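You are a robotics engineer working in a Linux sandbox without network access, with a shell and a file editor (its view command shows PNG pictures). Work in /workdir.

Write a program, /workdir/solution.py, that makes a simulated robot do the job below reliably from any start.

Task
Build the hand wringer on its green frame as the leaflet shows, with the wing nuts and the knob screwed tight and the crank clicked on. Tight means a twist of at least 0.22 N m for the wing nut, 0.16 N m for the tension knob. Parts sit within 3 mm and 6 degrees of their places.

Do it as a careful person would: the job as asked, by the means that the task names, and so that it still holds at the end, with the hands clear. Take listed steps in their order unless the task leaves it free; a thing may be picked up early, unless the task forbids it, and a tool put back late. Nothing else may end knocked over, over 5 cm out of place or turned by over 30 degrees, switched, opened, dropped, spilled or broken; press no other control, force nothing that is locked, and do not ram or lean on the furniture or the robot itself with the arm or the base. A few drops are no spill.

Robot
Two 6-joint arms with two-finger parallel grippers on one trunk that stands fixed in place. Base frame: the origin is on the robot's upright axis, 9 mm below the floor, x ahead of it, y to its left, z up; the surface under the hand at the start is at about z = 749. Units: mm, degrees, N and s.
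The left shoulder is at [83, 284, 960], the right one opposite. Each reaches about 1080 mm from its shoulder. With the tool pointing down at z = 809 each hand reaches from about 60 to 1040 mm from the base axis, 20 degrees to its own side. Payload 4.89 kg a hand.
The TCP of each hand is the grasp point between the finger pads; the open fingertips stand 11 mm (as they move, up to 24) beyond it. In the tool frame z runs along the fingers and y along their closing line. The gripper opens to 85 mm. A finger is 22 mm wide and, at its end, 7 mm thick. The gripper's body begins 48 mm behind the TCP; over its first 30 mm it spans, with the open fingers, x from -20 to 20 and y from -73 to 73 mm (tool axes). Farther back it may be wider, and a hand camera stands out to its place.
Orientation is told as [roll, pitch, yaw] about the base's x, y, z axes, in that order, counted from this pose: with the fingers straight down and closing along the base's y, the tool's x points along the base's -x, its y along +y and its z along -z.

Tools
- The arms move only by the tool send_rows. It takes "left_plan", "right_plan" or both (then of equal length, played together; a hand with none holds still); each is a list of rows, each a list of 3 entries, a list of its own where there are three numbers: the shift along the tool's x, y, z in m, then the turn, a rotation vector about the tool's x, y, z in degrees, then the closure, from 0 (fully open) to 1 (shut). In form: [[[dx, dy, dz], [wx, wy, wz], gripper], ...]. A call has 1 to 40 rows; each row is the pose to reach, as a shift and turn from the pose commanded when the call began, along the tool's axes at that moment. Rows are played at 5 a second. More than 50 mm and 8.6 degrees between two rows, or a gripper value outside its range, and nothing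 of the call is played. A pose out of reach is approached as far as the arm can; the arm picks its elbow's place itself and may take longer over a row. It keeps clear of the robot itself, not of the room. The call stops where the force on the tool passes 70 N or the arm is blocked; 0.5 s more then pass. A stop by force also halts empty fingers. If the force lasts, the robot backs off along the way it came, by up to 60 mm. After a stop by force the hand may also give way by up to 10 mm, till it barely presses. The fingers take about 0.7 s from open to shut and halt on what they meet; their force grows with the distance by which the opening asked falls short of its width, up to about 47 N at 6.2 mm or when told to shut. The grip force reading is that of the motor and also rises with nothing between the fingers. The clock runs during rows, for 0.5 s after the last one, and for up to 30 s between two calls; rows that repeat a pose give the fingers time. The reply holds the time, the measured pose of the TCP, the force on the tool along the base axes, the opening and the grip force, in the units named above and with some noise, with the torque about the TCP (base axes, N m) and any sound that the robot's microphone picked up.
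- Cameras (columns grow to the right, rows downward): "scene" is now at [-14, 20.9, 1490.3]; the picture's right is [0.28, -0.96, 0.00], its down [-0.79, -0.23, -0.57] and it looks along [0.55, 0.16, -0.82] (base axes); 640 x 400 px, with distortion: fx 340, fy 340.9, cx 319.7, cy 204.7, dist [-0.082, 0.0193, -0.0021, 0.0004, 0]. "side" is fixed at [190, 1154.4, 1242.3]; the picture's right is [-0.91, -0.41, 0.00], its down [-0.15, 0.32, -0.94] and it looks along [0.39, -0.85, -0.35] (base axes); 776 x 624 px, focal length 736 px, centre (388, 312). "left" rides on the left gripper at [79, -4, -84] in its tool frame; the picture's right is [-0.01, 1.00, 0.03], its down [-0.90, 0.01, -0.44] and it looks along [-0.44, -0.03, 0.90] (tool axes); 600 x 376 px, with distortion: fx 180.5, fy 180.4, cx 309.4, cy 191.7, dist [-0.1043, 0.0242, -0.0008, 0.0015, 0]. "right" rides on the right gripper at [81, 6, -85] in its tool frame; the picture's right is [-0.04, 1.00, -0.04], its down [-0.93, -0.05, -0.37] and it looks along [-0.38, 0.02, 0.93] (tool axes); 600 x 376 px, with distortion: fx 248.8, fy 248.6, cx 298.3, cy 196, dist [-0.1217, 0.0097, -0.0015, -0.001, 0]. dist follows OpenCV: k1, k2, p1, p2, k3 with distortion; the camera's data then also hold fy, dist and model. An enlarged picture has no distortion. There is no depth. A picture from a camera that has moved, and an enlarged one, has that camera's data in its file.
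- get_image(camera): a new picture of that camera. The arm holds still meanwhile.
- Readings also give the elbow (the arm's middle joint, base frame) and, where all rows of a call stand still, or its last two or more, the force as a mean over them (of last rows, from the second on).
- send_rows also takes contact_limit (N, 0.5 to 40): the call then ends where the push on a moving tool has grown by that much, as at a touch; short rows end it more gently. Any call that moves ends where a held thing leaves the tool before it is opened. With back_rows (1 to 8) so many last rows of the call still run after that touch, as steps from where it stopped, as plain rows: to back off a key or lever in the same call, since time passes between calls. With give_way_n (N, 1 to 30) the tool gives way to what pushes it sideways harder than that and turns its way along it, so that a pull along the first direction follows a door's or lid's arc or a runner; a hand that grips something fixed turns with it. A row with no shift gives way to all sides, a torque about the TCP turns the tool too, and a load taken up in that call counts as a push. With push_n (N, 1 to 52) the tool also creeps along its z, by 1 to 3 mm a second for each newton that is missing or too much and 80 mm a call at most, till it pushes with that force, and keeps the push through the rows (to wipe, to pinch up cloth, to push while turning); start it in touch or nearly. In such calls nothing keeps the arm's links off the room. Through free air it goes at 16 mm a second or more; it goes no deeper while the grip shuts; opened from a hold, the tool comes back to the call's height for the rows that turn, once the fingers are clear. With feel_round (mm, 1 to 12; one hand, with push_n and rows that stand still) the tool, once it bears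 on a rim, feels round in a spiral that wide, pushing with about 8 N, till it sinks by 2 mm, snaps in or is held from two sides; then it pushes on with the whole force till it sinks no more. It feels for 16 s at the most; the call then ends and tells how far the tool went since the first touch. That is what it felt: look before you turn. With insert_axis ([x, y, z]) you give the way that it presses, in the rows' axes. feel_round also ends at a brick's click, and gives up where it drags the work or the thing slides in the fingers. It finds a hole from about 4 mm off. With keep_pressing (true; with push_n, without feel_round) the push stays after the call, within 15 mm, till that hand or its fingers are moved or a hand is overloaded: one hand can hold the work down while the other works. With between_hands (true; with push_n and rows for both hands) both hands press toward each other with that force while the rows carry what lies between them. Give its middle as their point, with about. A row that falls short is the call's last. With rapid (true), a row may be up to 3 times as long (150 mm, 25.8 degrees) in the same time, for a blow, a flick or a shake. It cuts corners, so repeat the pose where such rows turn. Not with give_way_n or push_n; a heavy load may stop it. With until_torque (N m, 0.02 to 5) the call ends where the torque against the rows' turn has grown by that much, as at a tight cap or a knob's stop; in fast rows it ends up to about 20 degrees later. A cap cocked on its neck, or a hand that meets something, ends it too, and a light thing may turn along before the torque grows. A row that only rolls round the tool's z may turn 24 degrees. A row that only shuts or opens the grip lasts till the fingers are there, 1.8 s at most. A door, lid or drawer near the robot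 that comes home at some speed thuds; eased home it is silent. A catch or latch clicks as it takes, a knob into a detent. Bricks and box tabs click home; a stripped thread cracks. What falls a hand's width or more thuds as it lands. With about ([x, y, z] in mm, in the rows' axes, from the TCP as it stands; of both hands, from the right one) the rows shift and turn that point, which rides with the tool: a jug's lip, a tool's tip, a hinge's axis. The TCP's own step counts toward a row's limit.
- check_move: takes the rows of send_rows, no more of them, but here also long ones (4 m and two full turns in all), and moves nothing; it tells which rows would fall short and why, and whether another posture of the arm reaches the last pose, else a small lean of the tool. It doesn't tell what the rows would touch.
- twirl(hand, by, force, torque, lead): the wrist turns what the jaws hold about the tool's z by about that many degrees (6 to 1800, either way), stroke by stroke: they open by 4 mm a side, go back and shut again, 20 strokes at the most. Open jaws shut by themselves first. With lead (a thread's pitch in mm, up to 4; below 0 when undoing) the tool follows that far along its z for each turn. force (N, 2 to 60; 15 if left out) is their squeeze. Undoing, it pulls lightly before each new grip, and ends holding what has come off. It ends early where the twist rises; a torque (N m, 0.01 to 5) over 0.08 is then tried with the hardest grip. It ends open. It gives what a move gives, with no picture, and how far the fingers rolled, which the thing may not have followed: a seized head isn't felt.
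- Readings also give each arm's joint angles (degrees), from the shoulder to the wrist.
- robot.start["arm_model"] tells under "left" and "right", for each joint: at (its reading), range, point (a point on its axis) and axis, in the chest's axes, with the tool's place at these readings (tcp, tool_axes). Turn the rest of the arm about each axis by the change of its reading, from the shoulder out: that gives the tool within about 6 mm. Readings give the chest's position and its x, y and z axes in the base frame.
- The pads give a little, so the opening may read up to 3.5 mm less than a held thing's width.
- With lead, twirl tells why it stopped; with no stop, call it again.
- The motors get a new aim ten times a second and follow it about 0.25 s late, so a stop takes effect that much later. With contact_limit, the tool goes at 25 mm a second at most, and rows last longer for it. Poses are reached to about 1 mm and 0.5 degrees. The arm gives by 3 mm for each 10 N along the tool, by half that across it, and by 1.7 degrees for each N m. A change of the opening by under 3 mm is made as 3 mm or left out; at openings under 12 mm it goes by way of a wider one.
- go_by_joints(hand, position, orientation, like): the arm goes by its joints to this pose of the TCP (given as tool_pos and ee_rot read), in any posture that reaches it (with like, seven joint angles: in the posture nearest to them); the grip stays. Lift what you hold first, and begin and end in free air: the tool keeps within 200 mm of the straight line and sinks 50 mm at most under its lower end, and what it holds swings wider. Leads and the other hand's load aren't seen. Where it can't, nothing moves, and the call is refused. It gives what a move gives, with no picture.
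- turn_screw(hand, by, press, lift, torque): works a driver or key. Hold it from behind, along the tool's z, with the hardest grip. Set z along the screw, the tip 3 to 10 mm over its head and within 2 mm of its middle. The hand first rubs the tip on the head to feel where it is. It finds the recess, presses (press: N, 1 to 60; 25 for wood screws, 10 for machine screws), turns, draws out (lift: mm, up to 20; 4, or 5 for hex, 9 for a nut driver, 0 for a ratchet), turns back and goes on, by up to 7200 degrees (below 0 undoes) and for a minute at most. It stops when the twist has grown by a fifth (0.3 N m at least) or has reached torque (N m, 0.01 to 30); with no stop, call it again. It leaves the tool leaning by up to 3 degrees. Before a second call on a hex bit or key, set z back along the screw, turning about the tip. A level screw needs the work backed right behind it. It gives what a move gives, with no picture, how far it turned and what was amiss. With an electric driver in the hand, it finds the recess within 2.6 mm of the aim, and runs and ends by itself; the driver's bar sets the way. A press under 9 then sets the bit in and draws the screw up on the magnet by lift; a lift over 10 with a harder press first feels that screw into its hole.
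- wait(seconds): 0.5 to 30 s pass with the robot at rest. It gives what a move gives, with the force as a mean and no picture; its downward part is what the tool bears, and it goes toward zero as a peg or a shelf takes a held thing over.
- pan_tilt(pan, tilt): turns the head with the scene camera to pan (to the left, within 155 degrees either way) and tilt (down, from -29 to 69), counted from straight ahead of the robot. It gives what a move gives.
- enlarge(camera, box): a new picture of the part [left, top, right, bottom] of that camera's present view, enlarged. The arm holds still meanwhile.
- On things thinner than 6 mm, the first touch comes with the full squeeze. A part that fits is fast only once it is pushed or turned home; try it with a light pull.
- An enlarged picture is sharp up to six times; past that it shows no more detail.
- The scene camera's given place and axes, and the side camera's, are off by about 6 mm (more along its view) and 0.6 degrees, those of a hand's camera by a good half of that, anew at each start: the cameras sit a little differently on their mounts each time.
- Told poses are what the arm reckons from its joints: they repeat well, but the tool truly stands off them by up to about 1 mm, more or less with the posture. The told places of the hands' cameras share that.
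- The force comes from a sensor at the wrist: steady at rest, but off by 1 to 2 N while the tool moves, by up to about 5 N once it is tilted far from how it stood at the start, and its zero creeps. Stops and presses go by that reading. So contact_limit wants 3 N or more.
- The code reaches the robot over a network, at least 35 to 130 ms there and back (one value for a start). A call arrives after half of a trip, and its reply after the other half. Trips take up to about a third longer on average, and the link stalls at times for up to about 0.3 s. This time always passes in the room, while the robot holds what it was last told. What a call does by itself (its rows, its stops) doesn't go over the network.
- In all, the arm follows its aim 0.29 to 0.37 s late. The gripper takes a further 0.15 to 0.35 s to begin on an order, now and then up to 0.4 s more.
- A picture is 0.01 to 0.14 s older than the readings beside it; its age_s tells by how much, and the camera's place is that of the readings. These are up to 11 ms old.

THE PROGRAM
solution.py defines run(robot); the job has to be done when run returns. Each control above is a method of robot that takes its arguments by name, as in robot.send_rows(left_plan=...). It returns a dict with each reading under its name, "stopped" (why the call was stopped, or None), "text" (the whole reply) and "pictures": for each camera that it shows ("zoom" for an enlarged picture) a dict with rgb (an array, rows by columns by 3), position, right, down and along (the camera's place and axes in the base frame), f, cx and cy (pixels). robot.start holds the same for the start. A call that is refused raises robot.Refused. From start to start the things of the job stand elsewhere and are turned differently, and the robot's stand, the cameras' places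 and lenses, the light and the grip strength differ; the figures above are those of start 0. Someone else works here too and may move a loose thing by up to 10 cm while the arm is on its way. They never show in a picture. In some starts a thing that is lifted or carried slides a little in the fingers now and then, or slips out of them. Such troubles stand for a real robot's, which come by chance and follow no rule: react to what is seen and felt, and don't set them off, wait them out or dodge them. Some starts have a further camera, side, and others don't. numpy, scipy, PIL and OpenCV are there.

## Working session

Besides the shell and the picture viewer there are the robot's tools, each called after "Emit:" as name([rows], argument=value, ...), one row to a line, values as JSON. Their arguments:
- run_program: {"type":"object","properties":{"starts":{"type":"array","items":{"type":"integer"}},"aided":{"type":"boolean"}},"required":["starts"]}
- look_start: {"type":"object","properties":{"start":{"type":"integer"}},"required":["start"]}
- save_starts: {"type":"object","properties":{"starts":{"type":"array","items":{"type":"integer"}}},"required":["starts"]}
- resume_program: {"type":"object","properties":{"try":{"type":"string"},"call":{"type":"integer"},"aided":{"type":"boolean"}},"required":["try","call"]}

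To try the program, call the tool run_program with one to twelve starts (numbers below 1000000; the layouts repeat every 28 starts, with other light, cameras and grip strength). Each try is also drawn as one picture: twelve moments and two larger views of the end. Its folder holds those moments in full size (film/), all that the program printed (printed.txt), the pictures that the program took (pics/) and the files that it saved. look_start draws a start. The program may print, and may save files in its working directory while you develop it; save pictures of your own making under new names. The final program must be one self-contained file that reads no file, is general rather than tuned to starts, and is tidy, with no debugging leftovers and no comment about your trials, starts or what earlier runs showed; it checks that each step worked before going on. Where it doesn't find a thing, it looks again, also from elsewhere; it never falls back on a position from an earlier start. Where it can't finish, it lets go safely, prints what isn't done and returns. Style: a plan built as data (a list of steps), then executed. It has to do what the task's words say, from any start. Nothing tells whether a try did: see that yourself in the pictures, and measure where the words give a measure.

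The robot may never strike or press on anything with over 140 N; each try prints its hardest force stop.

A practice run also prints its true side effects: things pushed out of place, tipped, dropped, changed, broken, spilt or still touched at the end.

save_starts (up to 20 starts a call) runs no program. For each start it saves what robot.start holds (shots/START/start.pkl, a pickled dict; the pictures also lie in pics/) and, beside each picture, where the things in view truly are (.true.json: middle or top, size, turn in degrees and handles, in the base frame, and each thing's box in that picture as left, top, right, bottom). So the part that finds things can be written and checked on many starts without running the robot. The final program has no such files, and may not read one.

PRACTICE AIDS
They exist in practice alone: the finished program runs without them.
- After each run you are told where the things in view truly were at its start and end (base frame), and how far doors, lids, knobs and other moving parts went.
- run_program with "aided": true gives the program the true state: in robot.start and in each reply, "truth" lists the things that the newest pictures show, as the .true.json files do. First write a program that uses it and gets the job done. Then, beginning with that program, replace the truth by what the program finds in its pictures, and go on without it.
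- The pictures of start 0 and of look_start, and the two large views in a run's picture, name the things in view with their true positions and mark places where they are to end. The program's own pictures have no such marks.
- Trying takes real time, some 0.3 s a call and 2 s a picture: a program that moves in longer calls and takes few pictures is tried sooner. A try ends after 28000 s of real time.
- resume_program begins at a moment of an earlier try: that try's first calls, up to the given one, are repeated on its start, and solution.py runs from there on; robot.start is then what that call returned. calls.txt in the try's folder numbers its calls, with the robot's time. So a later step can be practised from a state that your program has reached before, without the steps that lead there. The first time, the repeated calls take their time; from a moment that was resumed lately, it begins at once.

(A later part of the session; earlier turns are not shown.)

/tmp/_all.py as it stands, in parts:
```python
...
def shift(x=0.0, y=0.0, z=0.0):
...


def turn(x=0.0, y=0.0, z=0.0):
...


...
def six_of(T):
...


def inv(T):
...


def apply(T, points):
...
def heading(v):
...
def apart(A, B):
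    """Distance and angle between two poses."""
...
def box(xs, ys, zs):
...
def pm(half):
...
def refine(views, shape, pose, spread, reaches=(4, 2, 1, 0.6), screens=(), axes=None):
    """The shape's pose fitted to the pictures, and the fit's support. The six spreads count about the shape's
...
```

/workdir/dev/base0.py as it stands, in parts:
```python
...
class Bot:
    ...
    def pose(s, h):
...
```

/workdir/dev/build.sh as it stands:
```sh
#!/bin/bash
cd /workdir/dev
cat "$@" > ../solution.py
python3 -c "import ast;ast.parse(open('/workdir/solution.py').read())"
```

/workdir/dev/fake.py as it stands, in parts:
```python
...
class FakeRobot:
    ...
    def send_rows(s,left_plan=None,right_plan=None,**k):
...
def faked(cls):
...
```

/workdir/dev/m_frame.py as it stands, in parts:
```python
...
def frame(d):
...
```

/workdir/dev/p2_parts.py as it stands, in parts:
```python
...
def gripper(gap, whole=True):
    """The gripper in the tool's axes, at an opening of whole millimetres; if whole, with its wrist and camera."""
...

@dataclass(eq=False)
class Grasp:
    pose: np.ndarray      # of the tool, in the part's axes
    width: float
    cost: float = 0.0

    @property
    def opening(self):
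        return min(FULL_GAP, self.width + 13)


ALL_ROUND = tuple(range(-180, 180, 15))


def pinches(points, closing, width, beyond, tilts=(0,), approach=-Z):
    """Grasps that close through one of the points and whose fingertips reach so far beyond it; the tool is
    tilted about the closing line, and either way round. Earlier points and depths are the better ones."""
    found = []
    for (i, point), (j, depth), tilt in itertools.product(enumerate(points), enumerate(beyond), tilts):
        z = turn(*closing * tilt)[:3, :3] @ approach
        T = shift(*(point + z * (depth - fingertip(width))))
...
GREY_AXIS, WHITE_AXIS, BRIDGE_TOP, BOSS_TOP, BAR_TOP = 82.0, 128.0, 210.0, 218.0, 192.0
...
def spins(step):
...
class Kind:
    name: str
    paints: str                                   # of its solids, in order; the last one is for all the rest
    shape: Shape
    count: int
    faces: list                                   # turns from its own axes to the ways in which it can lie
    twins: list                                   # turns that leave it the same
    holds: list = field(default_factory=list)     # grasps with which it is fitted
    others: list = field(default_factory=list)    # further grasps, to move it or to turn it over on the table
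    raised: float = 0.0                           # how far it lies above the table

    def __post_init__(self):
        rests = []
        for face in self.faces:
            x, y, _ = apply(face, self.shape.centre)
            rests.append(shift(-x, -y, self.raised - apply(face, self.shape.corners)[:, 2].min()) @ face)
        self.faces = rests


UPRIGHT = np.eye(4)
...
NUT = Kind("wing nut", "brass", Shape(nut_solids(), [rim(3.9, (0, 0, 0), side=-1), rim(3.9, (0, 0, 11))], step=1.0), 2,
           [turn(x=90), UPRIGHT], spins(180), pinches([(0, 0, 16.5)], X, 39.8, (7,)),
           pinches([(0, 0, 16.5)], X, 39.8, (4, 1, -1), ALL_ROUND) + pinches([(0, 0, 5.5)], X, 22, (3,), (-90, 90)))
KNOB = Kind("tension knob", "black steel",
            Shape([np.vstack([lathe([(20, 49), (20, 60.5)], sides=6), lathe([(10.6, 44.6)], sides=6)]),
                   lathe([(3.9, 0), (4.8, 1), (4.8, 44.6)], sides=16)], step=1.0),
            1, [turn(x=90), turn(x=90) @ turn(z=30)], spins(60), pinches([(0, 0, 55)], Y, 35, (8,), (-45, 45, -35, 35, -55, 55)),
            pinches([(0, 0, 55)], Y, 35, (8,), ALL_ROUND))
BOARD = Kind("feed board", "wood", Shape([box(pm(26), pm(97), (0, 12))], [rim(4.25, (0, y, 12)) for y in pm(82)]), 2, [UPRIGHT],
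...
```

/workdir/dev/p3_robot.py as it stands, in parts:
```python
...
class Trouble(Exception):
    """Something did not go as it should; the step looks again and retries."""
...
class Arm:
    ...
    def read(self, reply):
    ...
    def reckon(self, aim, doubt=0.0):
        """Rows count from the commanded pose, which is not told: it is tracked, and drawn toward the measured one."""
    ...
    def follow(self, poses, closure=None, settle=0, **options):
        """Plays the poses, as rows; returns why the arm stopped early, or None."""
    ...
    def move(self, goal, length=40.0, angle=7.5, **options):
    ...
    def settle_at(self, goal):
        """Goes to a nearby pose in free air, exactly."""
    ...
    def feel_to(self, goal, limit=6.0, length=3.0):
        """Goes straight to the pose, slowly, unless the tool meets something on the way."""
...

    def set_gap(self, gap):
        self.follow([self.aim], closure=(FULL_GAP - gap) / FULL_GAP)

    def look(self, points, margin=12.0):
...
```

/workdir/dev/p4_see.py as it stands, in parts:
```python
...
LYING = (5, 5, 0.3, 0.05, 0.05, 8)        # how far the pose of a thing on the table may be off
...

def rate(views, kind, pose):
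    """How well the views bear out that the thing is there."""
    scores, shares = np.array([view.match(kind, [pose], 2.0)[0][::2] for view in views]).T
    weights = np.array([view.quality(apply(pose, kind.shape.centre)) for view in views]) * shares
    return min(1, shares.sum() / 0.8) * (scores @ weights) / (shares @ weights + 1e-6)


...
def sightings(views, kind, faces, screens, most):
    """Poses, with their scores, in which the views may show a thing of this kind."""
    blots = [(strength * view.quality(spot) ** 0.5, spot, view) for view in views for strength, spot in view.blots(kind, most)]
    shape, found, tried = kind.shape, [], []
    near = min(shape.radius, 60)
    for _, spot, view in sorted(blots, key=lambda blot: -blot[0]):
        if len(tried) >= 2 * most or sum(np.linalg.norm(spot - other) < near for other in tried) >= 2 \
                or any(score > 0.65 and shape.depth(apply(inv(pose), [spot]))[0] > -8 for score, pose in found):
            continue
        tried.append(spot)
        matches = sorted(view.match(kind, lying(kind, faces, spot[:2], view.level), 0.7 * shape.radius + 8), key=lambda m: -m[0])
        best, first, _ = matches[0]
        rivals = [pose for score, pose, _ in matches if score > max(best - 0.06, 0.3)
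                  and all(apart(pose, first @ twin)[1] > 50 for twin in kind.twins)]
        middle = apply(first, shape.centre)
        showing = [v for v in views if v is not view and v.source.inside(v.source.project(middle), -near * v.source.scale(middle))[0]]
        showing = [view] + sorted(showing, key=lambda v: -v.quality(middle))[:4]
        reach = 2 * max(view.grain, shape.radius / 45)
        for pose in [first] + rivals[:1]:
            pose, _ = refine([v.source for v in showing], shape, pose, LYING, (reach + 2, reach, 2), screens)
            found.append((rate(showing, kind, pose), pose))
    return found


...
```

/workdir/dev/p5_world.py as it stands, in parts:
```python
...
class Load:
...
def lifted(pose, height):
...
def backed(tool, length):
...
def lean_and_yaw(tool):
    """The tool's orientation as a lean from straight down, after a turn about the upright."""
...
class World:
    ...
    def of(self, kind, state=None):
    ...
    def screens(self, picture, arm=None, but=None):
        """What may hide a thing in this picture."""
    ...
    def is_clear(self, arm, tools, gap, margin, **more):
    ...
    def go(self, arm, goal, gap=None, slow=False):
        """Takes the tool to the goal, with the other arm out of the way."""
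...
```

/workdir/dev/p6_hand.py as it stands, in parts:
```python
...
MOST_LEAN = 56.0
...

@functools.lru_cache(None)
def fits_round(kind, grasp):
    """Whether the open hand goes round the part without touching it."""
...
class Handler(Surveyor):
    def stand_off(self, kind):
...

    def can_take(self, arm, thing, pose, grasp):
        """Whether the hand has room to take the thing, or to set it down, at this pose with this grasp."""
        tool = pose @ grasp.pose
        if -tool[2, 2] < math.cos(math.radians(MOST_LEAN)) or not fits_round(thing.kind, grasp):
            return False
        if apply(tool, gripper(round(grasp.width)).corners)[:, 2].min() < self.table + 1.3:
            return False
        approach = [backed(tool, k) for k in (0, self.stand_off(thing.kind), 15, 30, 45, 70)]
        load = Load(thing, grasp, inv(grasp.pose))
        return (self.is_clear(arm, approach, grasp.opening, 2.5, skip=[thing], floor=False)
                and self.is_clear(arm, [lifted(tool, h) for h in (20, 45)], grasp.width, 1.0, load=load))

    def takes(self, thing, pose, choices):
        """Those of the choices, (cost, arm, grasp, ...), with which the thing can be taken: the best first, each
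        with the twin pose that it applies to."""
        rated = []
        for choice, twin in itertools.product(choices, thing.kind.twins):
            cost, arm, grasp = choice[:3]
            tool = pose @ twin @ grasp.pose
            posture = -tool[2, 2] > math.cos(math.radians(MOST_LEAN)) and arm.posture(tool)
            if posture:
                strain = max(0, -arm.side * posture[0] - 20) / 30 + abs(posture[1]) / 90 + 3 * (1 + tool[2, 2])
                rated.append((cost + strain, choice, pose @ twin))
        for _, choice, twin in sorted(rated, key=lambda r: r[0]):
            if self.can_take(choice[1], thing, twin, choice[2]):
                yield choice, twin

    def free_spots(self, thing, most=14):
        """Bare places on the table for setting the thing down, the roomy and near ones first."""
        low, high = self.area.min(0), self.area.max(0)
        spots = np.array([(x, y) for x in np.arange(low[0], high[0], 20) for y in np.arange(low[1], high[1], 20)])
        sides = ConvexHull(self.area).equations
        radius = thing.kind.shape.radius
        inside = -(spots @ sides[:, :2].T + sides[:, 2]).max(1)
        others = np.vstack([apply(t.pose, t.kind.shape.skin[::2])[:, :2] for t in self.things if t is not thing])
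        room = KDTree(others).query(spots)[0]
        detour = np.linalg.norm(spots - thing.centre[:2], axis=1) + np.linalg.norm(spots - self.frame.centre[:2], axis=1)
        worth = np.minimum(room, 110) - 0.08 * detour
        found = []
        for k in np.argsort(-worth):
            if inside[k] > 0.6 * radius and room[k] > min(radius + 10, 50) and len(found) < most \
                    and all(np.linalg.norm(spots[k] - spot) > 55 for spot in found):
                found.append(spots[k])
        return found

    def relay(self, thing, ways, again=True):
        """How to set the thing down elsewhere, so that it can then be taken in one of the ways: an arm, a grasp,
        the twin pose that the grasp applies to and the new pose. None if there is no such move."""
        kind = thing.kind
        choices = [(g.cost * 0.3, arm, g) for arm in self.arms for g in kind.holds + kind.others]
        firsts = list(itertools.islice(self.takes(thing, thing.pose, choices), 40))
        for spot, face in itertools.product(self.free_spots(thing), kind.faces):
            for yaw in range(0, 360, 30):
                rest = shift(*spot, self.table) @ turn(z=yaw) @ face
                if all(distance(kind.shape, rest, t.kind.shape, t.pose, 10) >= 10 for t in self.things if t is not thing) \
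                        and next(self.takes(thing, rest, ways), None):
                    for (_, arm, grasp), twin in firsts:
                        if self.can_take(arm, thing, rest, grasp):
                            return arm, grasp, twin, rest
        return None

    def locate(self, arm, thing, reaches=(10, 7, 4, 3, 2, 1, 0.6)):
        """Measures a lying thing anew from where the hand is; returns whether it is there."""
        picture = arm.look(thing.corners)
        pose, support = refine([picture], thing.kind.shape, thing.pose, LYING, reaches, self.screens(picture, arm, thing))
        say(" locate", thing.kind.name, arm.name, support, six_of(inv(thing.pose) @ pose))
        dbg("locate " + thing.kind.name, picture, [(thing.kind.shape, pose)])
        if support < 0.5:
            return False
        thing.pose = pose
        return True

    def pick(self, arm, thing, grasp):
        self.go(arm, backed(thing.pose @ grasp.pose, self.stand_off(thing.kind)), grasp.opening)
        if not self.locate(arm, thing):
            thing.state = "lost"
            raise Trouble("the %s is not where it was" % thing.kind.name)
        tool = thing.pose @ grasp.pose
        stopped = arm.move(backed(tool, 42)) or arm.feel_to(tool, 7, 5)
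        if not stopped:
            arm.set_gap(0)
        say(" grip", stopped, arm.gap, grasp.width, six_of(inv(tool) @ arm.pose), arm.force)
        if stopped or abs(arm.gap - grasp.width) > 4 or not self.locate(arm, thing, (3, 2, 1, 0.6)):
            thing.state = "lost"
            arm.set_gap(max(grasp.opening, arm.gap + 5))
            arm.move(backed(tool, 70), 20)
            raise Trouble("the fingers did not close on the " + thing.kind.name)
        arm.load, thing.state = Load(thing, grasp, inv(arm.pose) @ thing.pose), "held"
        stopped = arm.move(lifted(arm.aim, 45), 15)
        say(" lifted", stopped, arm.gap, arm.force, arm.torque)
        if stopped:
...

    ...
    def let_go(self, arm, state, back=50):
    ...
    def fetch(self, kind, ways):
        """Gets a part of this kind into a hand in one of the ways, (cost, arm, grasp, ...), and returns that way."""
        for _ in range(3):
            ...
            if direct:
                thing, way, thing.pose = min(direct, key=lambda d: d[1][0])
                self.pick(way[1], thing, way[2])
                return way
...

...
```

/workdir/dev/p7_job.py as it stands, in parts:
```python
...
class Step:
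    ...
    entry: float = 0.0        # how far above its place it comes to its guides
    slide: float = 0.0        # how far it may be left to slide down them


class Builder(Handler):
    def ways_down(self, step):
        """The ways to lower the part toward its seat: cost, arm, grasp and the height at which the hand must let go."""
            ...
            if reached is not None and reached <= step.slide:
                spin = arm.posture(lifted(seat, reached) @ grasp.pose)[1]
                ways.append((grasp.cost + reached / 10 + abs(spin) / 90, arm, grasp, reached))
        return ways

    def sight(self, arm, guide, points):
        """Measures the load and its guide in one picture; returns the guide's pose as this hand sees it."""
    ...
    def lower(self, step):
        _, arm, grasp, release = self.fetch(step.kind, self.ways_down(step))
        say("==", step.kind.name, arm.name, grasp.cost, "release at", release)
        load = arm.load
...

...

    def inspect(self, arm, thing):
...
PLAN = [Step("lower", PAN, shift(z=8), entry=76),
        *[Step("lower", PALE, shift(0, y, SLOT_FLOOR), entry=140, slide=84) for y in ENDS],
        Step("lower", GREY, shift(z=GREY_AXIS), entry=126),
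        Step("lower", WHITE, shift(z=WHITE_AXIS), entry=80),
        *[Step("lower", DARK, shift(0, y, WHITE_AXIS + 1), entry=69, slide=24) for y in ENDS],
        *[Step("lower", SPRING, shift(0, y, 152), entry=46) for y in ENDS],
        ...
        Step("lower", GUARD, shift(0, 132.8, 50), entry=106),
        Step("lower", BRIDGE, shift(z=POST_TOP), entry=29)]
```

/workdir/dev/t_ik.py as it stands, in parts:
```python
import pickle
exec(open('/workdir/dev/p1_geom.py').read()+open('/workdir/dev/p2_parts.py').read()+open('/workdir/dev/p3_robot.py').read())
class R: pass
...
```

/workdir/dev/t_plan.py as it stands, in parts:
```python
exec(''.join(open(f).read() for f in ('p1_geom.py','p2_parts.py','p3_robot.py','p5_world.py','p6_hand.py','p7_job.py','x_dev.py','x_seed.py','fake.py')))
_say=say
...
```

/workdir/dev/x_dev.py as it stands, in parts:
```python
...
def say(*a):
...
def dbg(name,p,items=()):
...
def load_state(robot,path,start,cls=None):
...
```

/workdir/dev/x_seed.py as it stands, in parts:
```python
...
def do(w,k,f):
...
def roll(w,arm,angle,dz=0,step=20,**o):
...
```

Emit:
resume_program(try="023_start0", call=95)

```text
start 0: the program ran to its end; ended at 327 s after 74 calls; force stops 0; side effects: none; picture: runs/024_start0/film.png
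truly, at the start (base frame, mm): drip pan middle [509.0, 210.0, 760.0], turned -100.0 degrees; pale bearing block middle [497.0, 344.0, 761.0], turned -136.0 degrees; dark bearing block middle [507.0, 478.0, 766.0], turned 172.0 degrees; coil spring middle [351.0, 46.0, 763.0], turned -152.0 degrees; feed board middle [596.0, -159.0, 755.0], turned -10.0 degrees; pale bearing block middle [546.0, 84.0, 761.0], turned 33.0 degrees; dark bearing block middle [657.0, -34.0, 766.0], turned 129.0 degrees; coil spring middle [432.0, 54.0, 763.0], turned -59.0 degrees; feed board middle [526.0, -272.0, 755.0], turned 21.0 degrees; grey roller middle [727.0, 588.0, 780.0], turned 103.0 degrees; white roller middle [699.0, 664.0, 780.0], turned 103.0 degrees; pressure bar middle [812.0, 331.0, 755.0], turned 156.0 degrees; top bridge middle [398.0, 227.0, 759.0], turned -95.0 degrees; gear guard middle [552.0, 415.0, 803.0], turned -83.0 degrees; wing nut middle [448.0, -109.0, 758.0], turned -13.0 degrees; wing nut middle [327.0, -303.0, 758.0], turned 42.0 degrees
truly, at the end (base frame, mm): drip pan middle [509.0, 210.0, 760.0], turned -100.0 degrees; pale bearing block middle [497.0, 344.0, 761.0], turned -136.0 degrees; dark bearing block middle [507.0, 478.0, 766.0], turned 172.0 degrees; coil spring middle [351.0, 46.0, 763.0], turned -152.0 degrees; feed board middle [596.0, -159.0, 755.0], turned -10.0 degrees; pale bearing block middle [546.0, 84.0, 761.0], turned 33.0 degrees; dark bearing block middle [657.0, -34.0, 766.0], turned 129.0 degrees; coil spring middle [432.0, 54.0, 763.0], turned -59.0 degrees; feed board middle [526.0, -272.0, 755.0], turned 21.0 degrees; grey roller middle [727.0, 588.0, 780.0], turned 103.0 degrees; white roller middle [699.0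, 664.0, 780.0], turned 103.0 degrees; pressure bar middle [812.0, 331.0, 755.0], turned 156.0 degrees; top bridge middle [621.0, 219.0, 957.0], turned -96.0 degrees; gear guard middle [552.0, 415.0, 803.0], turned -83.0 degrees; wing nut middle [443.0, -19.0, 758.0], turned 98.0 degrees; wing nut middle [409.0, 227.0, 760.0], turned -151.0 degrees
.64    0.38    0.48  -90.76] F [-0.2 -0.2 -0.1] T [ 0.02 -0.03  0.  ] gap 0.0 -175.5 267.2  
seen 0.0 [  0.     0.   213.     0.     0.    89.24]
turn [-166.99 -134.88  162.04    0.31    0.56  -90.76] F [-0.3  0.   0.1] T [-0.01 -0.03  0.01] gap 0.0 -175.4 276.4  
seen 0.0 [  0.     0.   213.     0.     0.    89.04]
turn [-167.26 -135.41  161.64   -0.01    0.55  -90.46] F [ 0.2 -0.2  0.2] T [0.03 0.04 0.01] gap 0.0 -175.3 285.4  
seen 0.0 [  0.     0.   213.     0.     0.    88.94]
turn [-166.43 -134.88  160.84    0.31    0.4   -90.66] F [ 0.  -0.4  0.2] T [0.05 0.01 0.02] gap 0.0 -175.5 294.5  
seen 0.0 [  0.     0.   213.     0.     0.    89.14]
turn [-166.56 -135.19  160.74    0.23    0.48  -90.46] F [-0.5 -0.2  0. ] T [ 0.04 -0.05  0.  ] gap 0.0 -175.3 303.9  
seen 0.0 [  0.     0.   213.     0.     0.    89.24]
turn [-166.47 -134.96  159.44    0.38    0.63  -90.76] F [ 0.1 -0.1  0. ] T [0.01 0.03 0.01] gap 0.0 -175.4 313.1  
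more [-166.67 -135.04  159.44    0.3     0.56  -90.66] F [-0.1 -0.2  0.2] T [0.04 0.   0.01] gap 0.0 -175.3 314.0  
more [-166.67 -135.04  159.44    0.3     0.56  -90.66] F [ 0.  -0.2  0.2] T [0.03 0.01 0.  ] gap 0.0 -175.3 314.9  
more [-167.2  -136.52  159.44    0.31    0.55  -91.06] F [ 0.1 -0.3  0.6] T [0.05 0.03 0.  ] gap 0.0 -175.6 315.8  
more [-166.91 -137.29  159.64    0.31    0.55  -91.16] F [0.1 0.1 0.4] T [-0.02  0.03  0.  ] gap 0.0 -175.4 316.7  
more [-166.91 -137.09  159.74    0.55    1.11  -91.16] F [-0.1  0.5  0.5] T [-0.07  0.   -0.01] gap 0.0 -175.2 317.6  
more [-167.47 -138.36  159.54    0.55    1.1   -91.66] F [-0.3  0.1  0.3] T [ 0.01 -0.03  0.01] gap 0.0 -175.5 318.5  
more [-167.25 -139.44  159.64    0.55    1.1   -91.66] F [-0.3  0.3  0.4] T [-0.04 -0.02  0.  ] gap 0.0 -175.3 319.4  
more [-167.25 -139.44  159.54    0.55    1.1   -91.66] F [-0.1  0.2  0.3] T [-0.01  0.    0.01] gap 0.0 -175.4 320.3  
open [-167.52 -139.43  159.44    0.79    1.02  -91.96] F [-0.5 -0.9  0.5] T [ 0.15 -0.06  0.  ] gap 50.2 -175.5 321.8  
shut [-167.52 -139.43  159.44    0.79    1.02  -91.96] F [-0.3 -1.   0.8] T [ 0.16 -0.04  0.01] gap 0.0 -175.5 323.5  
more [-167.8  -141.98  159.44    1.04    1.57  -92.46] F [-0.6 -0.4  0.4] T [ 0.06 -0.07  0.01] gap 0.0 -175.4 324.6  
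more [-167.8  -141.98  159.44    1.04    1.57  -92.46] F [-0.4 -0.5  0.6] T [ 0.07 -0.04  0.01] gap 0.0 -175.4 325.5  
more [-167.58 -143.8   159.65    1.6     1.32  -92.95] F [-0.3 -0.3  0.2] T [ 0.06 -0.03  0.01] gap 0.0 -175.5 326.6  
STATE nut4 call 169
```

```bash
cd /workdir/dev; python3 - <<'E'
s=open('p3_robot.py').read()
s=s.replace('''    def set_gap(self, gap):''','''    def roll(self, angle, step=22.5, advance=0.0, **options):
        """Turns the tool about its own axis, and goes so far along it."""
        n, before = math.ceil(abs(angle) / step), self.reply[self.name + "_joint angles"][-1]
        rows = [[[0, 0, advance * k / n / 1000], [0, 0, angle * k / n], self.closure] for k in range(1, n + 1)]
        stopped = self.read(self.robot.send_rows(**{self.name + "_plan": rows}, **options))["stopped"]
        part = min(1, abs((self.reply[self.name + "_joint angles"][-1] - before) / angle)) if stopped else 1
        self.reckon(self.aim @ shift(z=advance * part) @ turn(z=angle * part), 2 if stopped else 0)
        return stopped

    def set_gap(self, gap):''')
open('p3_robot.py','w').write(s)

s=open('p6_hand.py').read()
s=s.replace('''@functools.lru_cache(None)
def fits_round''','''@dataclass
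class Way:
    """A way to hold a part, and where it is then brought."""
    cost: float
    arm: Arm
    grasp: Grasp
    seat: np.ndarray = None      # in the frame's axes
    release: float = 0.0         # how far above the seat the hand must let go


def strain(arm, tool):
    """How awkward the pose is for the arm."""
    posture = -tool[2, 2] > math.cos(math.radians(MOST_LEAN)) and arm.posture(tool)
    if not posture:
        return math.inf
    return max(0, -arm.side * posture[0] - 20) / 30 + abs(posture[1]) / 90 + 3 * (1 + tool[2, 2])


@functools.lru_cache(None)
def fits_round''')
old=s[s.index("    def takes("):s.index("    def free_spots(")]
new='''    def takes(self, thing, pose, ways):
        """Those ways in which the thing can be taken, the best first, each with the twin pose that it applies to."""
        rated = [(way.cost + strain(way.arm, pose @ twin @ way.grasp.pose), way, pose @ twin)
                 for way, twin in itertools.product(ways, thing.kind.twins)]
        for cost, way, twin in sorted(rated, key=lambda r: r[0]):
            if cost < math.inf and self.can_take(way.arm, thing, twin, way.grasp):
                yield way, twin, cost

'''
s=s.replace(old,new)
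s=s.replace("choices = [(g.cost * 0.3, arm, g) for arm","choices = [Way(g.cost * 0.3, arm, g) for arm")
s=s.replace('''                    for (_, arm, grasp), twin in firsts:
                        if self.can_take(arm, thing, rest, grasp):
                            return arm, grasp, twin, rest''','''                    for way, twin, _ in firsts:
                        if self.can_take(way.arm, thing, rest, way.grasp):
                            return way.arm, way.grasp, twin, rest''')
s=s.replace('''                thing, way, thing.pose = min(direct, key=lambda d: d[1][0])
                self.pick(way[1], thing, way[2])''','''                thing, way, thing.pose, _ = min(direct, key=lambda d: d[3])
                self.pick(way.arm, thing, way.grasp)''')
s=s.replace("in one of the ways, (cost, arm, grasp, ...), and","in one of the ways, and")
open('p6_hand.py','w').write(s)

s=open('p2_parts.py').read()
s=s.replace("spins(180), pinches([(0, 0, 16.5)], X, 39.8, (7,)),","spins(180), pinches([(0, 0, 16.5)], X, 39.8, (5, 1, -1), (0, -45, 45, -37, 37, -53, 53)),")
open('p2_parts.py','w').write(s)

s=open('p7_job.py').read()
s=s.replace('''                spin = arm.posture(lifted(seat, reached) @ grasp.pose)[1]
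                ways.append((grasp.cost + reached / 10 + abs(spin) / 90, arm, grasp, reached))''','''                cost = grasp.cost + reached / 10 + strain(arm, lifted(seat, reached) @ grasp.pose)
                ways.append(Way(cost, arm, grasp, step.seat, reached))''')
s=s.replace('''        _, arm, grasp, release = self.fetch(step.kind, self.ways_down(step))
''','''        way = self.fetch(step.kind, self.ways_down(step))
        arm, grasp, release = way.arm, way.grasp, way.release
''')
s=s.replace('''    slide: float = 0.0        # how far it may be left to slide down them
''','''    slide: float = 0.0        # how far it may be left to slide down them
    thread: float = 0.0       # how far above its place its thread begins
    twist: float = 0.0        # with which it is tight, N m
''')
s=s.replace('''

ENDS =''','''
    def ways_along(self, kind, seats, path):
        """The ways to hold the part in which it can be led along path(seat), each with the best seat for it."""
        ways = []
        for arm, grasp in itertools.product(self.arms, kind.holds):
            tools = [[self.frame.pose @ pose @ grasp.pose for pose in path(seat)] for seat in seats]
            costs = [max(strain(arm, tool) for tool in way) for way in tools]
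            for k in np.argsort(costs):
                if costs[k] < math.inf and self.is_clear(arm, tools[k], grasp.opening, 2.0):
                    ways.append(Way(grasp.cost + costs[k], arm, grasp, seats[k]))
                    break
        return ways

    def start(self, step):
        """Sets a nut or a screw on its thread, and turns it till the thread has caught."""
        def path(seat):
            return [lifted(seat, step.entry + 30)] + [lifted(seat, step.thread - 2) @ turn(z=-a) for a in (0, 25, 50)]
        way = self.fetch(step.kind, self.ways_along(step.kind, [step.seat @ spin for spin in spins(20)], path))
        arm, load = way.arm, way.arm.load
        say("==", step.kind.name, arm.name, way.grasp.cost, lean_and_yaw(self.frame.pose @ way.seat @ way.grasp.pose))
        self.go(arm, lifted(self.frame.pose @ way.seat, step.entry + 12) @ inv(load.pose))
        seat = self.sight(arm, self.frame, apply(self.frame.pose @ step.seat, box(pm(40), pm(40), (-10, step.entry)))) @ way.seat

        def at(height, angle=0.0):
            return lifted(seat, height) @ turn(z=-angle) @ inv(load.pose)
        arm.settle_at(at(step.entry + 3))
        stopped = arm.feel_to(at(step.thread - 6), 5, 1.5)
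        height = (inv(seat) @ arm.pose @ load.pose)[2, 3]
        say(" touch", stopped and stopped[:20], six_of(inv(seat) @ arm.pose @ load.pose), arm.force, arm.torque)
        stopped = arm.follow([at(height - 1.5, angle) for angle in range(0, 51, 5)])
        say(" turned", stopped, six_of(inv(seat) @ arm.pose @ load.pose), arm.force, arm.torque)
        self.let_go(arm, "fitted")
        self.inspect(arm, load.thing)

    def tighten(self, step):
        """Turns a nut or a screw down, stroke by stroke, till it is tight."""
        seat = self.frame.pose @ step.seat
        thing = min(self.of(step.kind, "fitted"), key=lambda t: apart(t.pose, seat)[0])
        grasp, period = step.kind.wrench, 360 / len(step.kind.twins)
        stroke = period * (320 // period)
        arm = min(self.arms, key=lambda arm: min(strain(arm, seat @ spin @ grasp.pose) for spin in spins(30)))

        def first_grip():
            tools = [thing.pose @ twin @ grasp.pose for twin in step.kind.twins]
            return max((tool for tool in tools if arm.posture(tool)), key=lambda tool: arm.posture(tool)[1])
        thing.pose = lifted(seat, thing.pose[2, 3] - seat[2, 3]) @ turn(z=heading((inv(seat) @ thing.pose)[:3, 0]))
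        self.go(arm, backed(first_grip(), 45), grasp.opening)

        def measure():
            picture = arm.look(thing.corners)
            thing.pose, support = refine([picture], thing.kind.shape, thing.pose, (0.7, 0.7, 3, 0.1, 0.1, 8), (3, 2, 1, 0.6),
                                         self.screens(picture, arm, thing))
            say(" seen", support, six_of(inv(seat) @ thing.pose))
            return picture
        dbg("tighten", measure(), [(thing.kind.shape, thing.pose)])
        arm.feel_to(first_grip(), 7, 5)
        def st(n): say(n,six_of(inv(seat)@arm.pose@inv(grasp.pose)),'F',arm.force,'T',arm.torque,'gap',arm.gap,arm.reply[arm.name+'_joint angles'][-1],arm.reply['clock'],(arm.reply['stopped'] or '')[:170],arm.reply.get('heard',''))
        for k in range(24):
            arm.set_gap(0)
            angle = min(stroke, arm.posture(arm.aim)[1] + 160)
            near = (inv(seat) @ thing.pose)[2, 3] < 2
            stopped = arm.roll(angle, 3 if near else 15, step.kind.pitch * angle / 360, until_torque=0.1)
            st(" turn")
            if stopped: break
            arm.set_gap(grasp.opening)
            arm.roll(-stroke)
            thing.pose = lifted(thing.pose, -step.kind.pitch * angle / 360) @ turn(z=-angle)
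            measure()
        for k in range(25):
            arm.roll(2); st("more")
            if arm.torque[2] > 1.2 or arm.reply.get('heard'): break
        arm.set_gap(grasp.opening)
        thing.pose = arm.pose @ inv(grasp.pose)
        dbg("tight", measure(), [(thing.kind.shape, thing.pose)])
        arm.move(backed(arm.aim, 50), 15, settle=1)


ENDS =''')
s=s.replace("entry=29)]","""entry=29),
        *[Step(skill, NUT, shift(x, y, BRIDGE_TOP), entry=16.3, thread=7.5, twist=0.22)
          for x, y in STUDS for skill in ("start", "tighten")],
        *[Step(skill, KNOB, shift(z=BAR_TOP), entry=26, thread=14, twist=0.16) for skill in ("start", "tighten")]]""")
open('p7_job.py','w').write(s)
s=open('p2_parts.py').read()
s=s.replace('''lies above the table
''','''lies above the table
    wrench: Grasp = None                          # the grasp with which it is screwed down
    pitch: float = 0.0
''')
s=s.replace("X, 22, (3,), (-90, 90)))","X, 22, (3,), (-90, 90)),\n           wrench=pinches([(0, 0, 16.5)], X, 39.8, (8,))[0], pitch=1.25)")
s=s.replace("Y, 35, (8,), ALL_ROUND))","Y, 35, (8,), ALL_ROUND), wrench=pinches([(0, 0, 55)], Y, 35, (12,))[0], pitch=1.5)")
open('p2_parts.py','w').write(s)
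E
cat > x_exp3.py <<'E'
def run(robot):
    w=load_state(robot,'/workdir/runs/013_start0/state_cal.pkl',0)
    for k in (11,12,13,16,17): do(w,k,PLAN[k])
E
./build.sh $(cat PARTS) x_dev.py x_seed.py x_exp3.py
```

```text
(no output)
```

Emit:
resume_program(try="013_start0", call=18)

```text
start 0: the program crashed; ended at 145 s after 45 calls; force stops 0; side effects: none; picture: runs/025_start0/film.png
truly, at the start (base frame, mm): drip pan middle [509.0, 210.0, 760.0], turned -100.0 degrees; pale bearing block middle [497.0, 344.0, 761.0], turned -136.0 degrees; dark bearing block middle [507.0, 478.0, 766.0], turned 172.0 degrees; coil spring middle [351.0, 46.0, 763.0], turned -152.0 degrees; feed board middle [596.0, -159.0, 755.0], turned -10.0 degrees; pale bearing block middle [546.0, 84.0, 761.0], turned 33.0 degrees; dark bearing block middle [657.0, -34.0, 766.0], turned 129.0 degrees; coil spring middle [432.0, 54.0, 763.0], turned -59.0 degrees; feed board middle [526.0, -272.0, 755.0], turned 21.0 degrees; grey roller middle [727.0, 588.0, 780.0], turned 103.0 degrees; white roller middle [699.0, 664.0, 780.0], turned 103.0 degrees; pressure bar middle [812.0, 331.0, 755.0], turned 156.0 degrees; top bridge middle [398.0, 227.0, 759.0], turned -95.0 degrees; gear guard middle [552.0, 415.0, 803.0], turned -83.0 degrees; wing nut middle [448.0, -109.0, 758.0], turned -13.0 degrees; wing nut middle [327.0, -303.0, 758.0], turned 42.0 degrees
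truly, at the end (base frame, mm): drip pan middle [509.0, 210.0, 760.0], turned -100.0 degrees; pale bearing block middle [497.0, 344.0, 761.0], turned -136.0 degrees; dark bearing block middle [507.0, 478.0, 766.0], turned 172.0 degrees; coil spring middle [351.0, 46.0, 763.0], turned -152.0 degrees; feed board middle [596.0, -159.0, 755.0], turned -10.0 degrees; pale bearing block middle [546.0, 84.0, 761.0], turned 33.0 degrees; dark bearing block middle [657.0, -34.0, 766.0], turned 129.0 degrees; coil spring middle [432.0, 54.0, 763.0], turned -59.0 degrees; feed board middle [526.0, -272.0, 755.0], turned 21.0 degrees; grey roller middle [727.0, 588.0, 780.0], turned 103.0 degrees; white roller middle [699.0, 664.0, 780.0], turned 103.0 degrees; pressure bar middle [812.0, 331.0, 755.0], turned 156.0 degrees; top bridge middle [620.0, 219.0, 957.0], turned -96.0 degrees; gear guard middle [552.0, 415.0, 803.0], turned -83.0 degrees; wing nut middle [448.0, -109.0, 758.0], turned -13.0 degrees; wing nut middle [371.0, -286.0, 758.0], turned 13.0 degrees
89 [-0.16  0.1  -0.53  0.    0.   -0.03]
 lifted None 28.1 [ 0.2 -0.9 -2.5] [0.14 0.03 0.  ]
== top bridge left 0.0 release at 0.0
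 in hand 0.91 [ 0.16 -0.31 -0.12  0.08  0.06  0.02]
 guide 0.94 [-0.37  0.45 -0.13  0.    0.01 -0.01]
 down 19 None [ 0.16  0.06 19.2  -0.04  0.18  0.21] [ 0.  -0.8 -2. ] [0.13 0.   0.01]
 down 3.0 None [ 0.67  0.01  2.9  -0.04  0.18  0.21] [ 0.3 -0.4 -2.7] [0.07 0.04 0.02]
 down -1.5 None [ 0.13 -0.11  0.4   0.06  0.08  0.11] [-0.8 -0.5  4.2] [ 0.19  0.26 -0.01]
 let go 40.7 None []
 seated 0.86 [-0.1   0.17  0.12  0.07 -0.01  0.17]
STATE 11 call 36
 locate wing nut right 0.94 [-0.24  0.18  0.11 -0.01 -0.51 -0.  ]
 grip None 0.0 39.8 [ 0.38  0.21  0.05 -0.1   0.11 -0.01] [0.9 2.4 3. ]
TROUBLE the fingers did not close on the wing nut [(40.7, None), (53.6, None)]
found again wing nut 0.71 [55.17 -0.66 22.51  0.01 -2.84  0.  ]
 locate wing nut right 0.57 [0.39 0.18 0.64 0.   2.15 0.01]
 grip None 12.2 39.8 [-0.02 -0.1  -0.14 -0.06  0.1   0.09] [0.5 0.8 2.3]
TROUBLE the fingers did not close on the wing nut [(40.7, None), (52.4, None)]
found again wing nut 0.7 [ -6.37  -0.25  -6.09  -0.01 -27.38  -0.01]
 locate wing nut right 0.47 [-0.17 -0.3  -0.3   0.    3.69  0.  ]
TROUBLE the wing nut is not where it was [(40.7, None), (53.2, None)]
found again wing nut 0.69 [-0.12 -0.01 -0.33  0.    0.48  0.  ]
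 locate wing nut right 0.44 [-0.53 -0.33 -0.17  0.    6.04 -0.  ]
TROUBLE the wing nut is not where it was [(40.7, None), (53.2, None)]
found again wing nut 0.7 [-0.08 -0.   -0.19 -0.   -0.3  -0.  ]
Traceback (most recent call last):
  File "solution.py", line 1663, in run
    for k in (11,12,13,16,17): do(w,k,PLAN[k])
                               ~~^^^^^^^^^^^^^
  File "solution.py", line 1648, in do
    r=getattr(w,f.skill)(f) if isinstance(f,Step) else f(); break
      ~~~~~~~~~~~~~~~~~~^^^
  File "solution.py", line 1508, in start
    way = self.fetch(step.kind, self.ways_along(step.kind, [step.seat @ spin for spin in spins(20)], path))
  File "solution.py", line 1402, in fetch
    self.pick(way.arm, thing, way.grasp)
    ~~~~~~~~~^^^^^^^^^^^^^^^^^^^^^^^^^^^
  File "solution.py", line 1348, in pick
    raise Trouble("the %s is not where it was" % thing.kind.name)
<run_path>.Trouble: the wing nut is not where it was
```

```bash
cd /workdir; ls runs/025_start0/*.png runs/025_start0/pics | head -40; python3 dev/mont.py /tmp/a.png 2 1 runs/025_start0/d00[5678]*.png
```

```text
runs/025_start0/d001_locate_top_bridge.png
runs/025_start0/d002_locate_top_bridge.png
runs/025_start0/d003_held_top_bridge.png
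runs/025_start0/d004_seated_top_bridge.png
runs/025_start0/d005_locate_wing_nut.png
runs/025_start0/d006_locate_wing_nut.png
runs/025_start0/d007_locate_wing_nut.png
runs/025_start0/d008_locate_wing_nut.png
runs/025_start0/film.png

runs/025_start0/pics:
031_zoom.json
031_zoom.png
036_left.json
036_left.png
040_left.json
040_left.png
048_zoom.json
048_zoom.png
052_zoom.json
052_zoom.png
062_zoom.json
062_zoom.png
064_zoom.json
064_zoom.png
073_zoom.json
073_zoom.png
076_zoom.json
076_zoom.png
078_zoom.json
078_zoom.png
081_zoom.json
081_zoom.png
083_zoom.json
083_zoom.png
```

View /tmp/a.png

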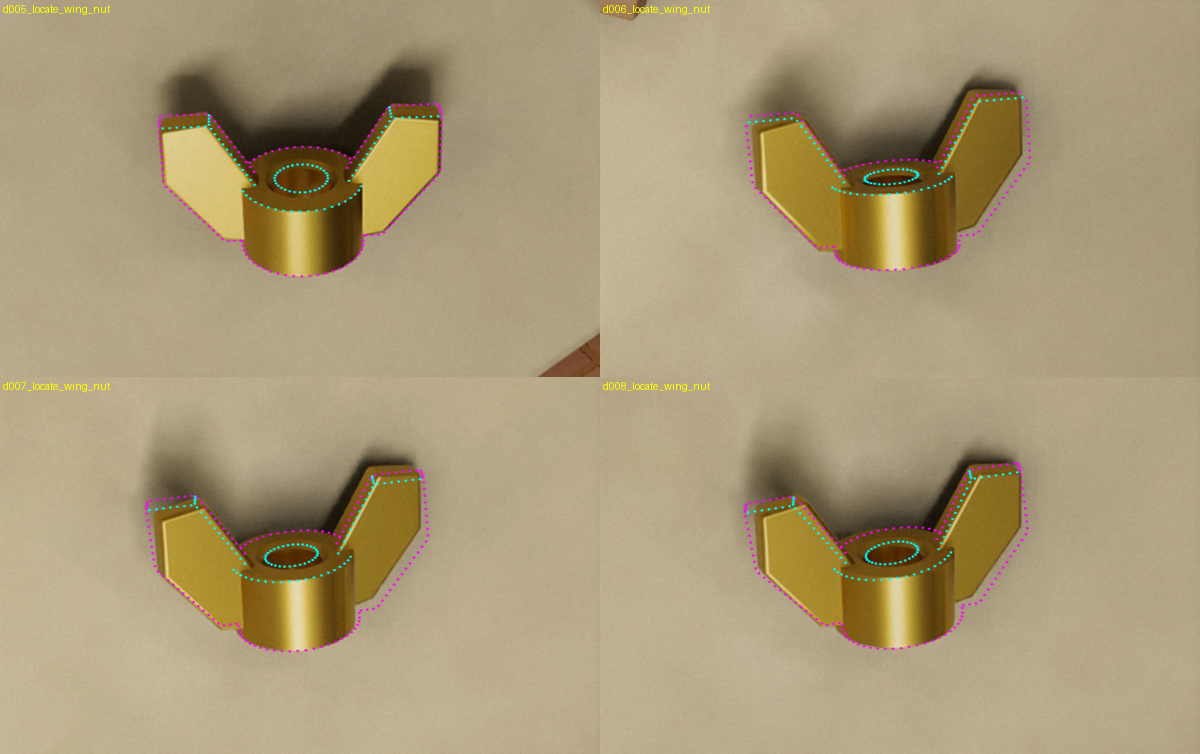

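```bash
cd /workdir; ls pics/* | grep -i -E "knob|crank|sq|leaf" | head -30; cat dev/dump.py
```

```text
crank_-40_50.png
crank_0_88.png
crank_50_50.png
knob_-40_50.png
knob_0_88.png
knob_50_50.png
leaf_-110_-70.png
leaf_-110_0.png
leaf_-110_70.png
leaf_0_-70.png
leaf_0_0.png
leaf_0_70.png
leaf_110_-70.png
leaf_110_0.png
leaf_110_70.png
sq_-50_50.png
sq_0_88.png
sq_120_55.png
sq_60_50.png
import pickle, sys, os
from PIL import Image
run=sys.argv[1]
S=pickle.load(open(f'/workdir/runs/{run}/shots.pkl','rb'))
os.makedirs(f'/workdir/pics/{run}',exist_ok=True)
for s in S:
    Image.fromarray(s['cam']['rgb']).rotate(180).save(f'/workdir/pics/{run}/{s["name"]}.png')
print([s['name'] for s in S])
```

```bash
cd /workdir; python3 dev/mont.py /tmp/a.png 3 0.7 pics/*/knob_*.png pics/*/crank_*.png pics/*/sq_-50_50.png pics/*/sq_60_50.png pics/*/leaf_110_-70.png
```

```text
(no output)
```

View /tmp/a.png

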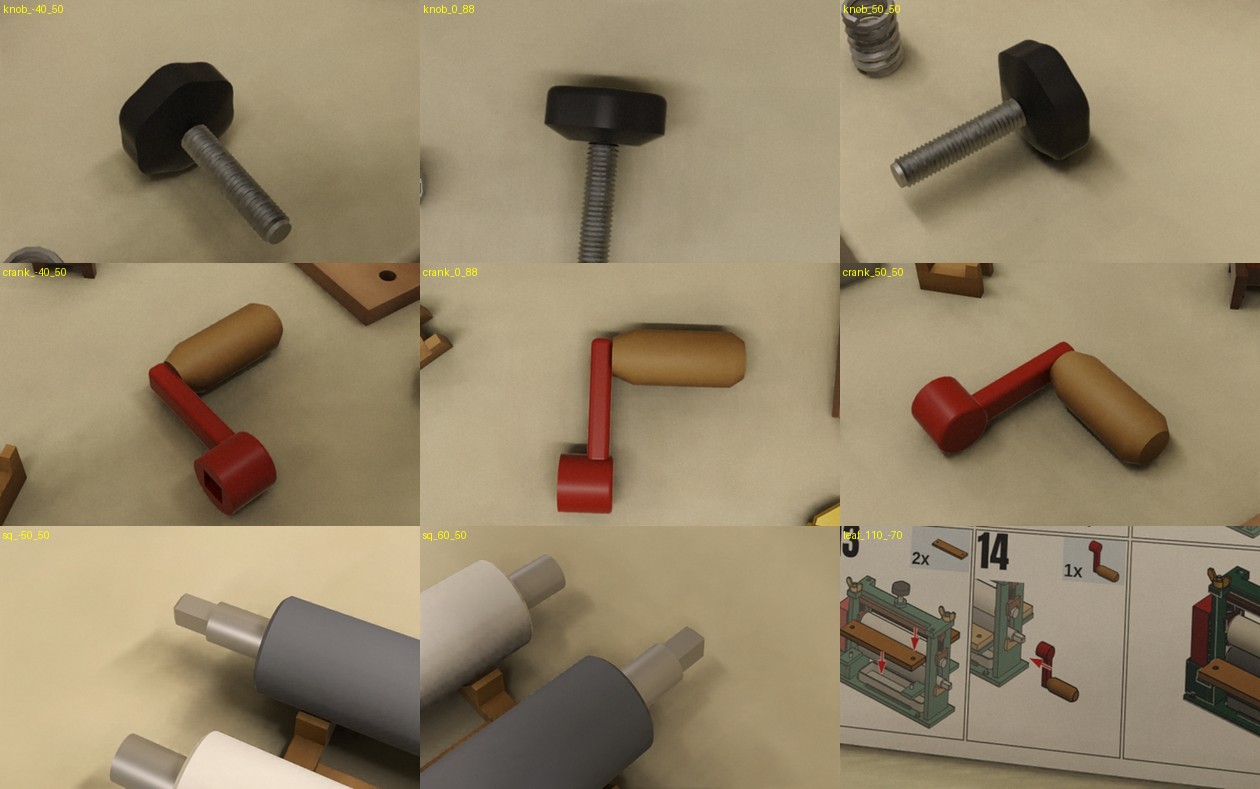

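```bash
cd /workdir/dev; python3 - <<'E'
s=open('p4_see.py').read()
s=s.replace('''def rate(views, kind, pose):''','''def refine_lying(pictures, kind, pose, reaches, screens):
    """Fits a thing that lies on the table; a nut or a screw on its side may also have rolled."""
    if kind.pitch and abs(pose[2, 2]) < 0.5:
        return refine(pictures, kind.shape, pose, (5, 5, 0.6, 8, 0.05, 8), reaches, screens, turn(z=heading(pose[:3, 2])))
    return refine(pictures, kind.shape, pose, LYING, reaches, screens)


def rate(views, kind, pose):''')
s=s.replace("pose, _ = refine([v.source for v in showing], shape, pose, LYING, (reach + 2, reach, 2), screens)","pose, _ = refine_lying([v.source for v in showing], kind, pose, (reach + 2, reach, 2), screens)")
open('p4_see.py','w').write(s)
s=open('p6_hand.py').read()
s=s.replace("refine([picture], thing.kind.shape, thing.pose, LYING, reaches, self.screens","refine_lying([picture], thing.kind, thing.pose, reaches, self.screens")
s=s.replace('''        tool = thing.pose @ grasp.pose
        stopped = arm.move(backed(tool, 42))''','''        if not self.can_take(arm, thing, thing.pose, grasp, 0.5):
            raise Trouble("the %s has to be taken in another way" % thing.kind.name)
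        tool = thing.pose @ grasp.pose
        stopped = arm.move(backed(tool, 42))''')
old=s[s.index("    def can_take("):s.index("    def takes(")]
new='''    def can_take(self, arm, thing, pose, grasp, margin=2.5):
        """Whether the hand has room to take the thing, or to set it down, at this pose with this grasp."""
        tool = pose @ grasp.pose
        if apply(tool, gripper(round(grasp.width)).corners)[:, 2].min() < self.table + margin / 2 or not fits_round(thing.kind, grasp):
            return False
        approach = [backed(tool, k) for k in (0, self.stand_off(thing.kind), 15, 30, 45, 70)]
        load = Load(thing, grasp, inv(grasp.pose))
        return (self.is_clear(arm, approach, grasp.opening, margin, skip=[thing], floor=False)
                and self.is_clear(arm, [lifted(tool, h) for h in (20, 45)], grasp.width, margin - 1.5, load=load))

'''
s=s.replace(old,new)
s=s.replace("                        if self.can_take(way.arm, thing, rest, way.grasp):","                        if strain(way.arm, rest @ way.grasp.pose) < math.inf and self.can_take(way.arm, thing, rest, way.grasp):")
open('p6_hand.py','w').write(s)
s=open('p2_parts.py').read()
s=s.replace("[turn(x=90), UPRIGHT], spins(180)","[turn(x=90) @ turn(z=roll) for roll in (0, -21, 21)] + [UPRIGHT], spins(180)")
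s=s.replace("pinches([(0, 0, 5.5)], X, 22, (3,), (-90, 90))","pinches([(0, 0, 9.2)], Z, 18.5, (3.5, 2.5), (-7, 0, 7), approach=Y)")
open('p2_parts.py','w').write(s)
E
cat > t_route.py <<'E'
exec(open('lib.py').read()); exec(open('fake.py').read())
r=FakeRobot(0); w=load_state(r,'/workdir/runs/021_start0/state_11.pkl',0,faked(Builder))
print([fits_round(NUT,g) for g in NUT.others[-12:]])
w.things.remove(w.of(NUT)[0]); t=w.of(NUT)[0]; t.pose=t.pose@turn(z=21)
t0=time.time(); w.start(PLAN[12]); print(time.time()-t0)
E
python3 t_route.py;  ./build.sh $(cat PARTS) x_dev.py x_seed.py x_exp3.py
```

```text
[True, True, True, True, True, True, True, True, True, True, True, True]Traceback (most recent call last):
  File "/workdir/dev/t_route.py", line 5, in <module>
    t0=time.time(); w.start(PLAN[12]); print(time.time()-t0)
                    ~~~~~~~^^^^^^^^^^
  File "/tmp/_all.py", line 1515, in start
    way = self.fetch(step.kind, self.ways_along(step.kind, [step.seat @ spin for spin in spins(20)], path))
  File "/tmp/_all.py", line 1421, in fetch
    raise Trouble("there is no room to take the " + kind.name)
Trouble: there is no room to take the wing nut
```

Emit:
resume_program(try="013_start0", call=18)

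```text
start 0: the program crashed; ended at 162 s after 48 calls; force stops 0; side effects: none; picture: runs/026_start0/film.png
truly, at the start (base frame, mm): drip pan middle [509.0, 210.0, 760.0], turned -100.0 degrees; pale bearing block middle [497.0, 344.0, 761.0], turned -136.0 degrees; dark bearing block middle [507.0, 478.0, 766.0], turned 172.0 degrees; coil spring middle [351.0, 46.0, 763.0], turned -152.0 degrees; feed board middle [596.0, -159.0, 755.0], turned -10.0 degrees; pale bearing block middle [546.0, 84.0, 761.0], turned 33.0 degrees; dark bearing block middle [657.0, -34.0, 766.0], turned 129.0 degrees; coil spring middle [432.0, 54.0, 763.0], turned -59.0 degrees; feed board middle [526.0, -272.0, 755.0], turned 21.0 degrees; grey roller middle [727.0, 588.0, 780.0], turned 103.0 degrees; white roller middle [699.0, 664.0, 780.0], turned 103.0 degrees; pressure bar middle [812.0, 331.0, 755.0], turned 156.0 degrees; top bridge middle [398.0, 227.0, 759.0], turned -95.0 degrees; gear guard middle [552.0, 415.0, 803.0], turned -83.0 degrees; wing nut middle [448.0, -109.0, 758.0], turned -13.0 degrees; wing nut middle [327.0, -303.0, 758.0], turned 42.0 degrees
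truly, at the end (base frame, mm): drip pan middle [509.0, 210.0, 760.0], turned -100.0 degrees; pale bearing block middle [497.0, 344.0, 761.0], turned -136.0 degrees; dark bearing block middle [507.0, 478.0, 766.0], turned 172.0 degrees; coil spring middle [351.0, 46.0, 763.0], turned -152.0 degrees; feed board middle [596.0, -159.0, 755.0], turned -10.0 degrees; pale bearing block middle [546.0, 84.0, 761.0], turned 33.0 degrees; dark bearing block middle [657.0, -34.0, 766.0], turned 129.0 degrees; coil spring middle [432.0, 54.0, 763.0], turned -59.0 degrees; feed board middle [526.0, -272.0, 755.0], turned 21.0 degrees; grey roller middle [727.0, 588.0, 780.0], turned 103.0 degrees; white roller middle [699.0, 664.0, 780.0], turned 103.0 degrees; pressure bar middle [812.0, 331.0, 755.0], turned 156.0 degrees; top bridge middle [620.0, 218.0, 957.0], turned -97.0 degrees; gear guard middle [552.0, 415.0, 803.0], turned -83.0 degrees; wing nut middle [376.0, 209.0, 758.0], turned 1.0 degrees; wing nut middle [384.0, -284.0, 758.0], turned 39.0 degrees
0.41 -0.11  0.    0.01 -0.02]
 down 19 None [ 0.24  0.01 18.73  0.04 -0.09 -0.  ] [ 0.2 -0.8 -2. ] [0.12 0.02 0.03]
 down 3.0 None [ 0.85 -0.02  2.93  0.04 -0.09 -0.  ] [-0.3 -0.4 -2.4] [ 0.06 -0.04  0.02]
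 down -1.5 None [ 0.16 -0.2   0.43  0.04 -0.09 -0.  ] [ 0.5 -0.2  1.2] [0.   0.01 0.04]
 let go 40.7 None []
 seated 0.87 [-0.39  0.16  0.18  0.06  0.04 -0.05]
STATE 11 call 36
 locate wing nut right 0.95 [-0.3   0.01 -0.56 -0.01 -1.19  1.43]
 grip None 0.0 39.8 [-0.02  0.28 -0.28 -0.01  0.01  0.06] [0.8 1.8 2.9]
TROUBLE the fingers did not close on the wing nut [(40.7, None), (53.6, None)]
found again wing nut 0.71 [55.88 -1.83 22.85 -0.51 -1.77 15.45]
 locate wing nut left 0.89 [ 0.06 -0.79 -0.29 -0.   -1.82  9.27]
TROUBLE the wing nut has to be taken in another way [(52.8, None), (85.1, None)]
relay wing nut right 39.8 7.0 [372.53 219.62 757.88  90.     0.     0.  ]
 locate wing nut right 0.98 [-0.93  0.8  -0.    0.37  2.34 -9.6 ]
 grip None 39.5 39.8 [ 0.27 -0.47 -0.41  0.12  0.03 -0.04] [0.  0.7 0.4]
 locate wing nut right 0.83 [-0.07  0.29  0.06 -0.01 -0.2   0.1 ]
 lifted None 39.5 [ 0.4  0.4 -0.2] [-0.06  0.07 -0.01]
 in hand 0.86 [-0.32 -0.21 -0.13  0.61  0.6   0.3 ]
 set down stopped in row 6 (right hand): the force on the tool changed by as much as was asked; the commanded pose now lies on the row's line, as far along as the tool got [ 0.16  0.51 -0.05 -0.08 -0.2  -0.1 ] [0.  1.  1.2]
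 let go 52.8 None []
 locate wing nut left 0.94 [  3.68   0.34   0.26   0.     0.96 -19.95]
TROUBLE the wing nut has to be taken in another way [(52.8, None), (52.8, None)]
TROUBLE there is no room to take the wing nut [(52.8, None), (52.8, None)]
Traceback (most recent call last):
  File "solution.py", line 1670, in run
    for k in (11,12,13,16,17): do(w,k,PLAN[k])
                               ~~^^^^^^^^^^^^^
  File "solution.py", line 1655, in do
    r=getattr(w,f.skill)(f) if isinstance(f,Step) else f(); break
      ~~~~~~~~~~~~~~~~~~^^^
  File "solution.py", line 1515, in start
    way = self.fetch(step.kind, self.ways_along(step.kind, [step.seat @ spin for spin in spins(20)], path))
  File "solution.py", line 1421, in fetch
    raise Trouble("there is no room to take the " + kind.name)
<run_path>.Trouble: there is no room to take the wing nut
```

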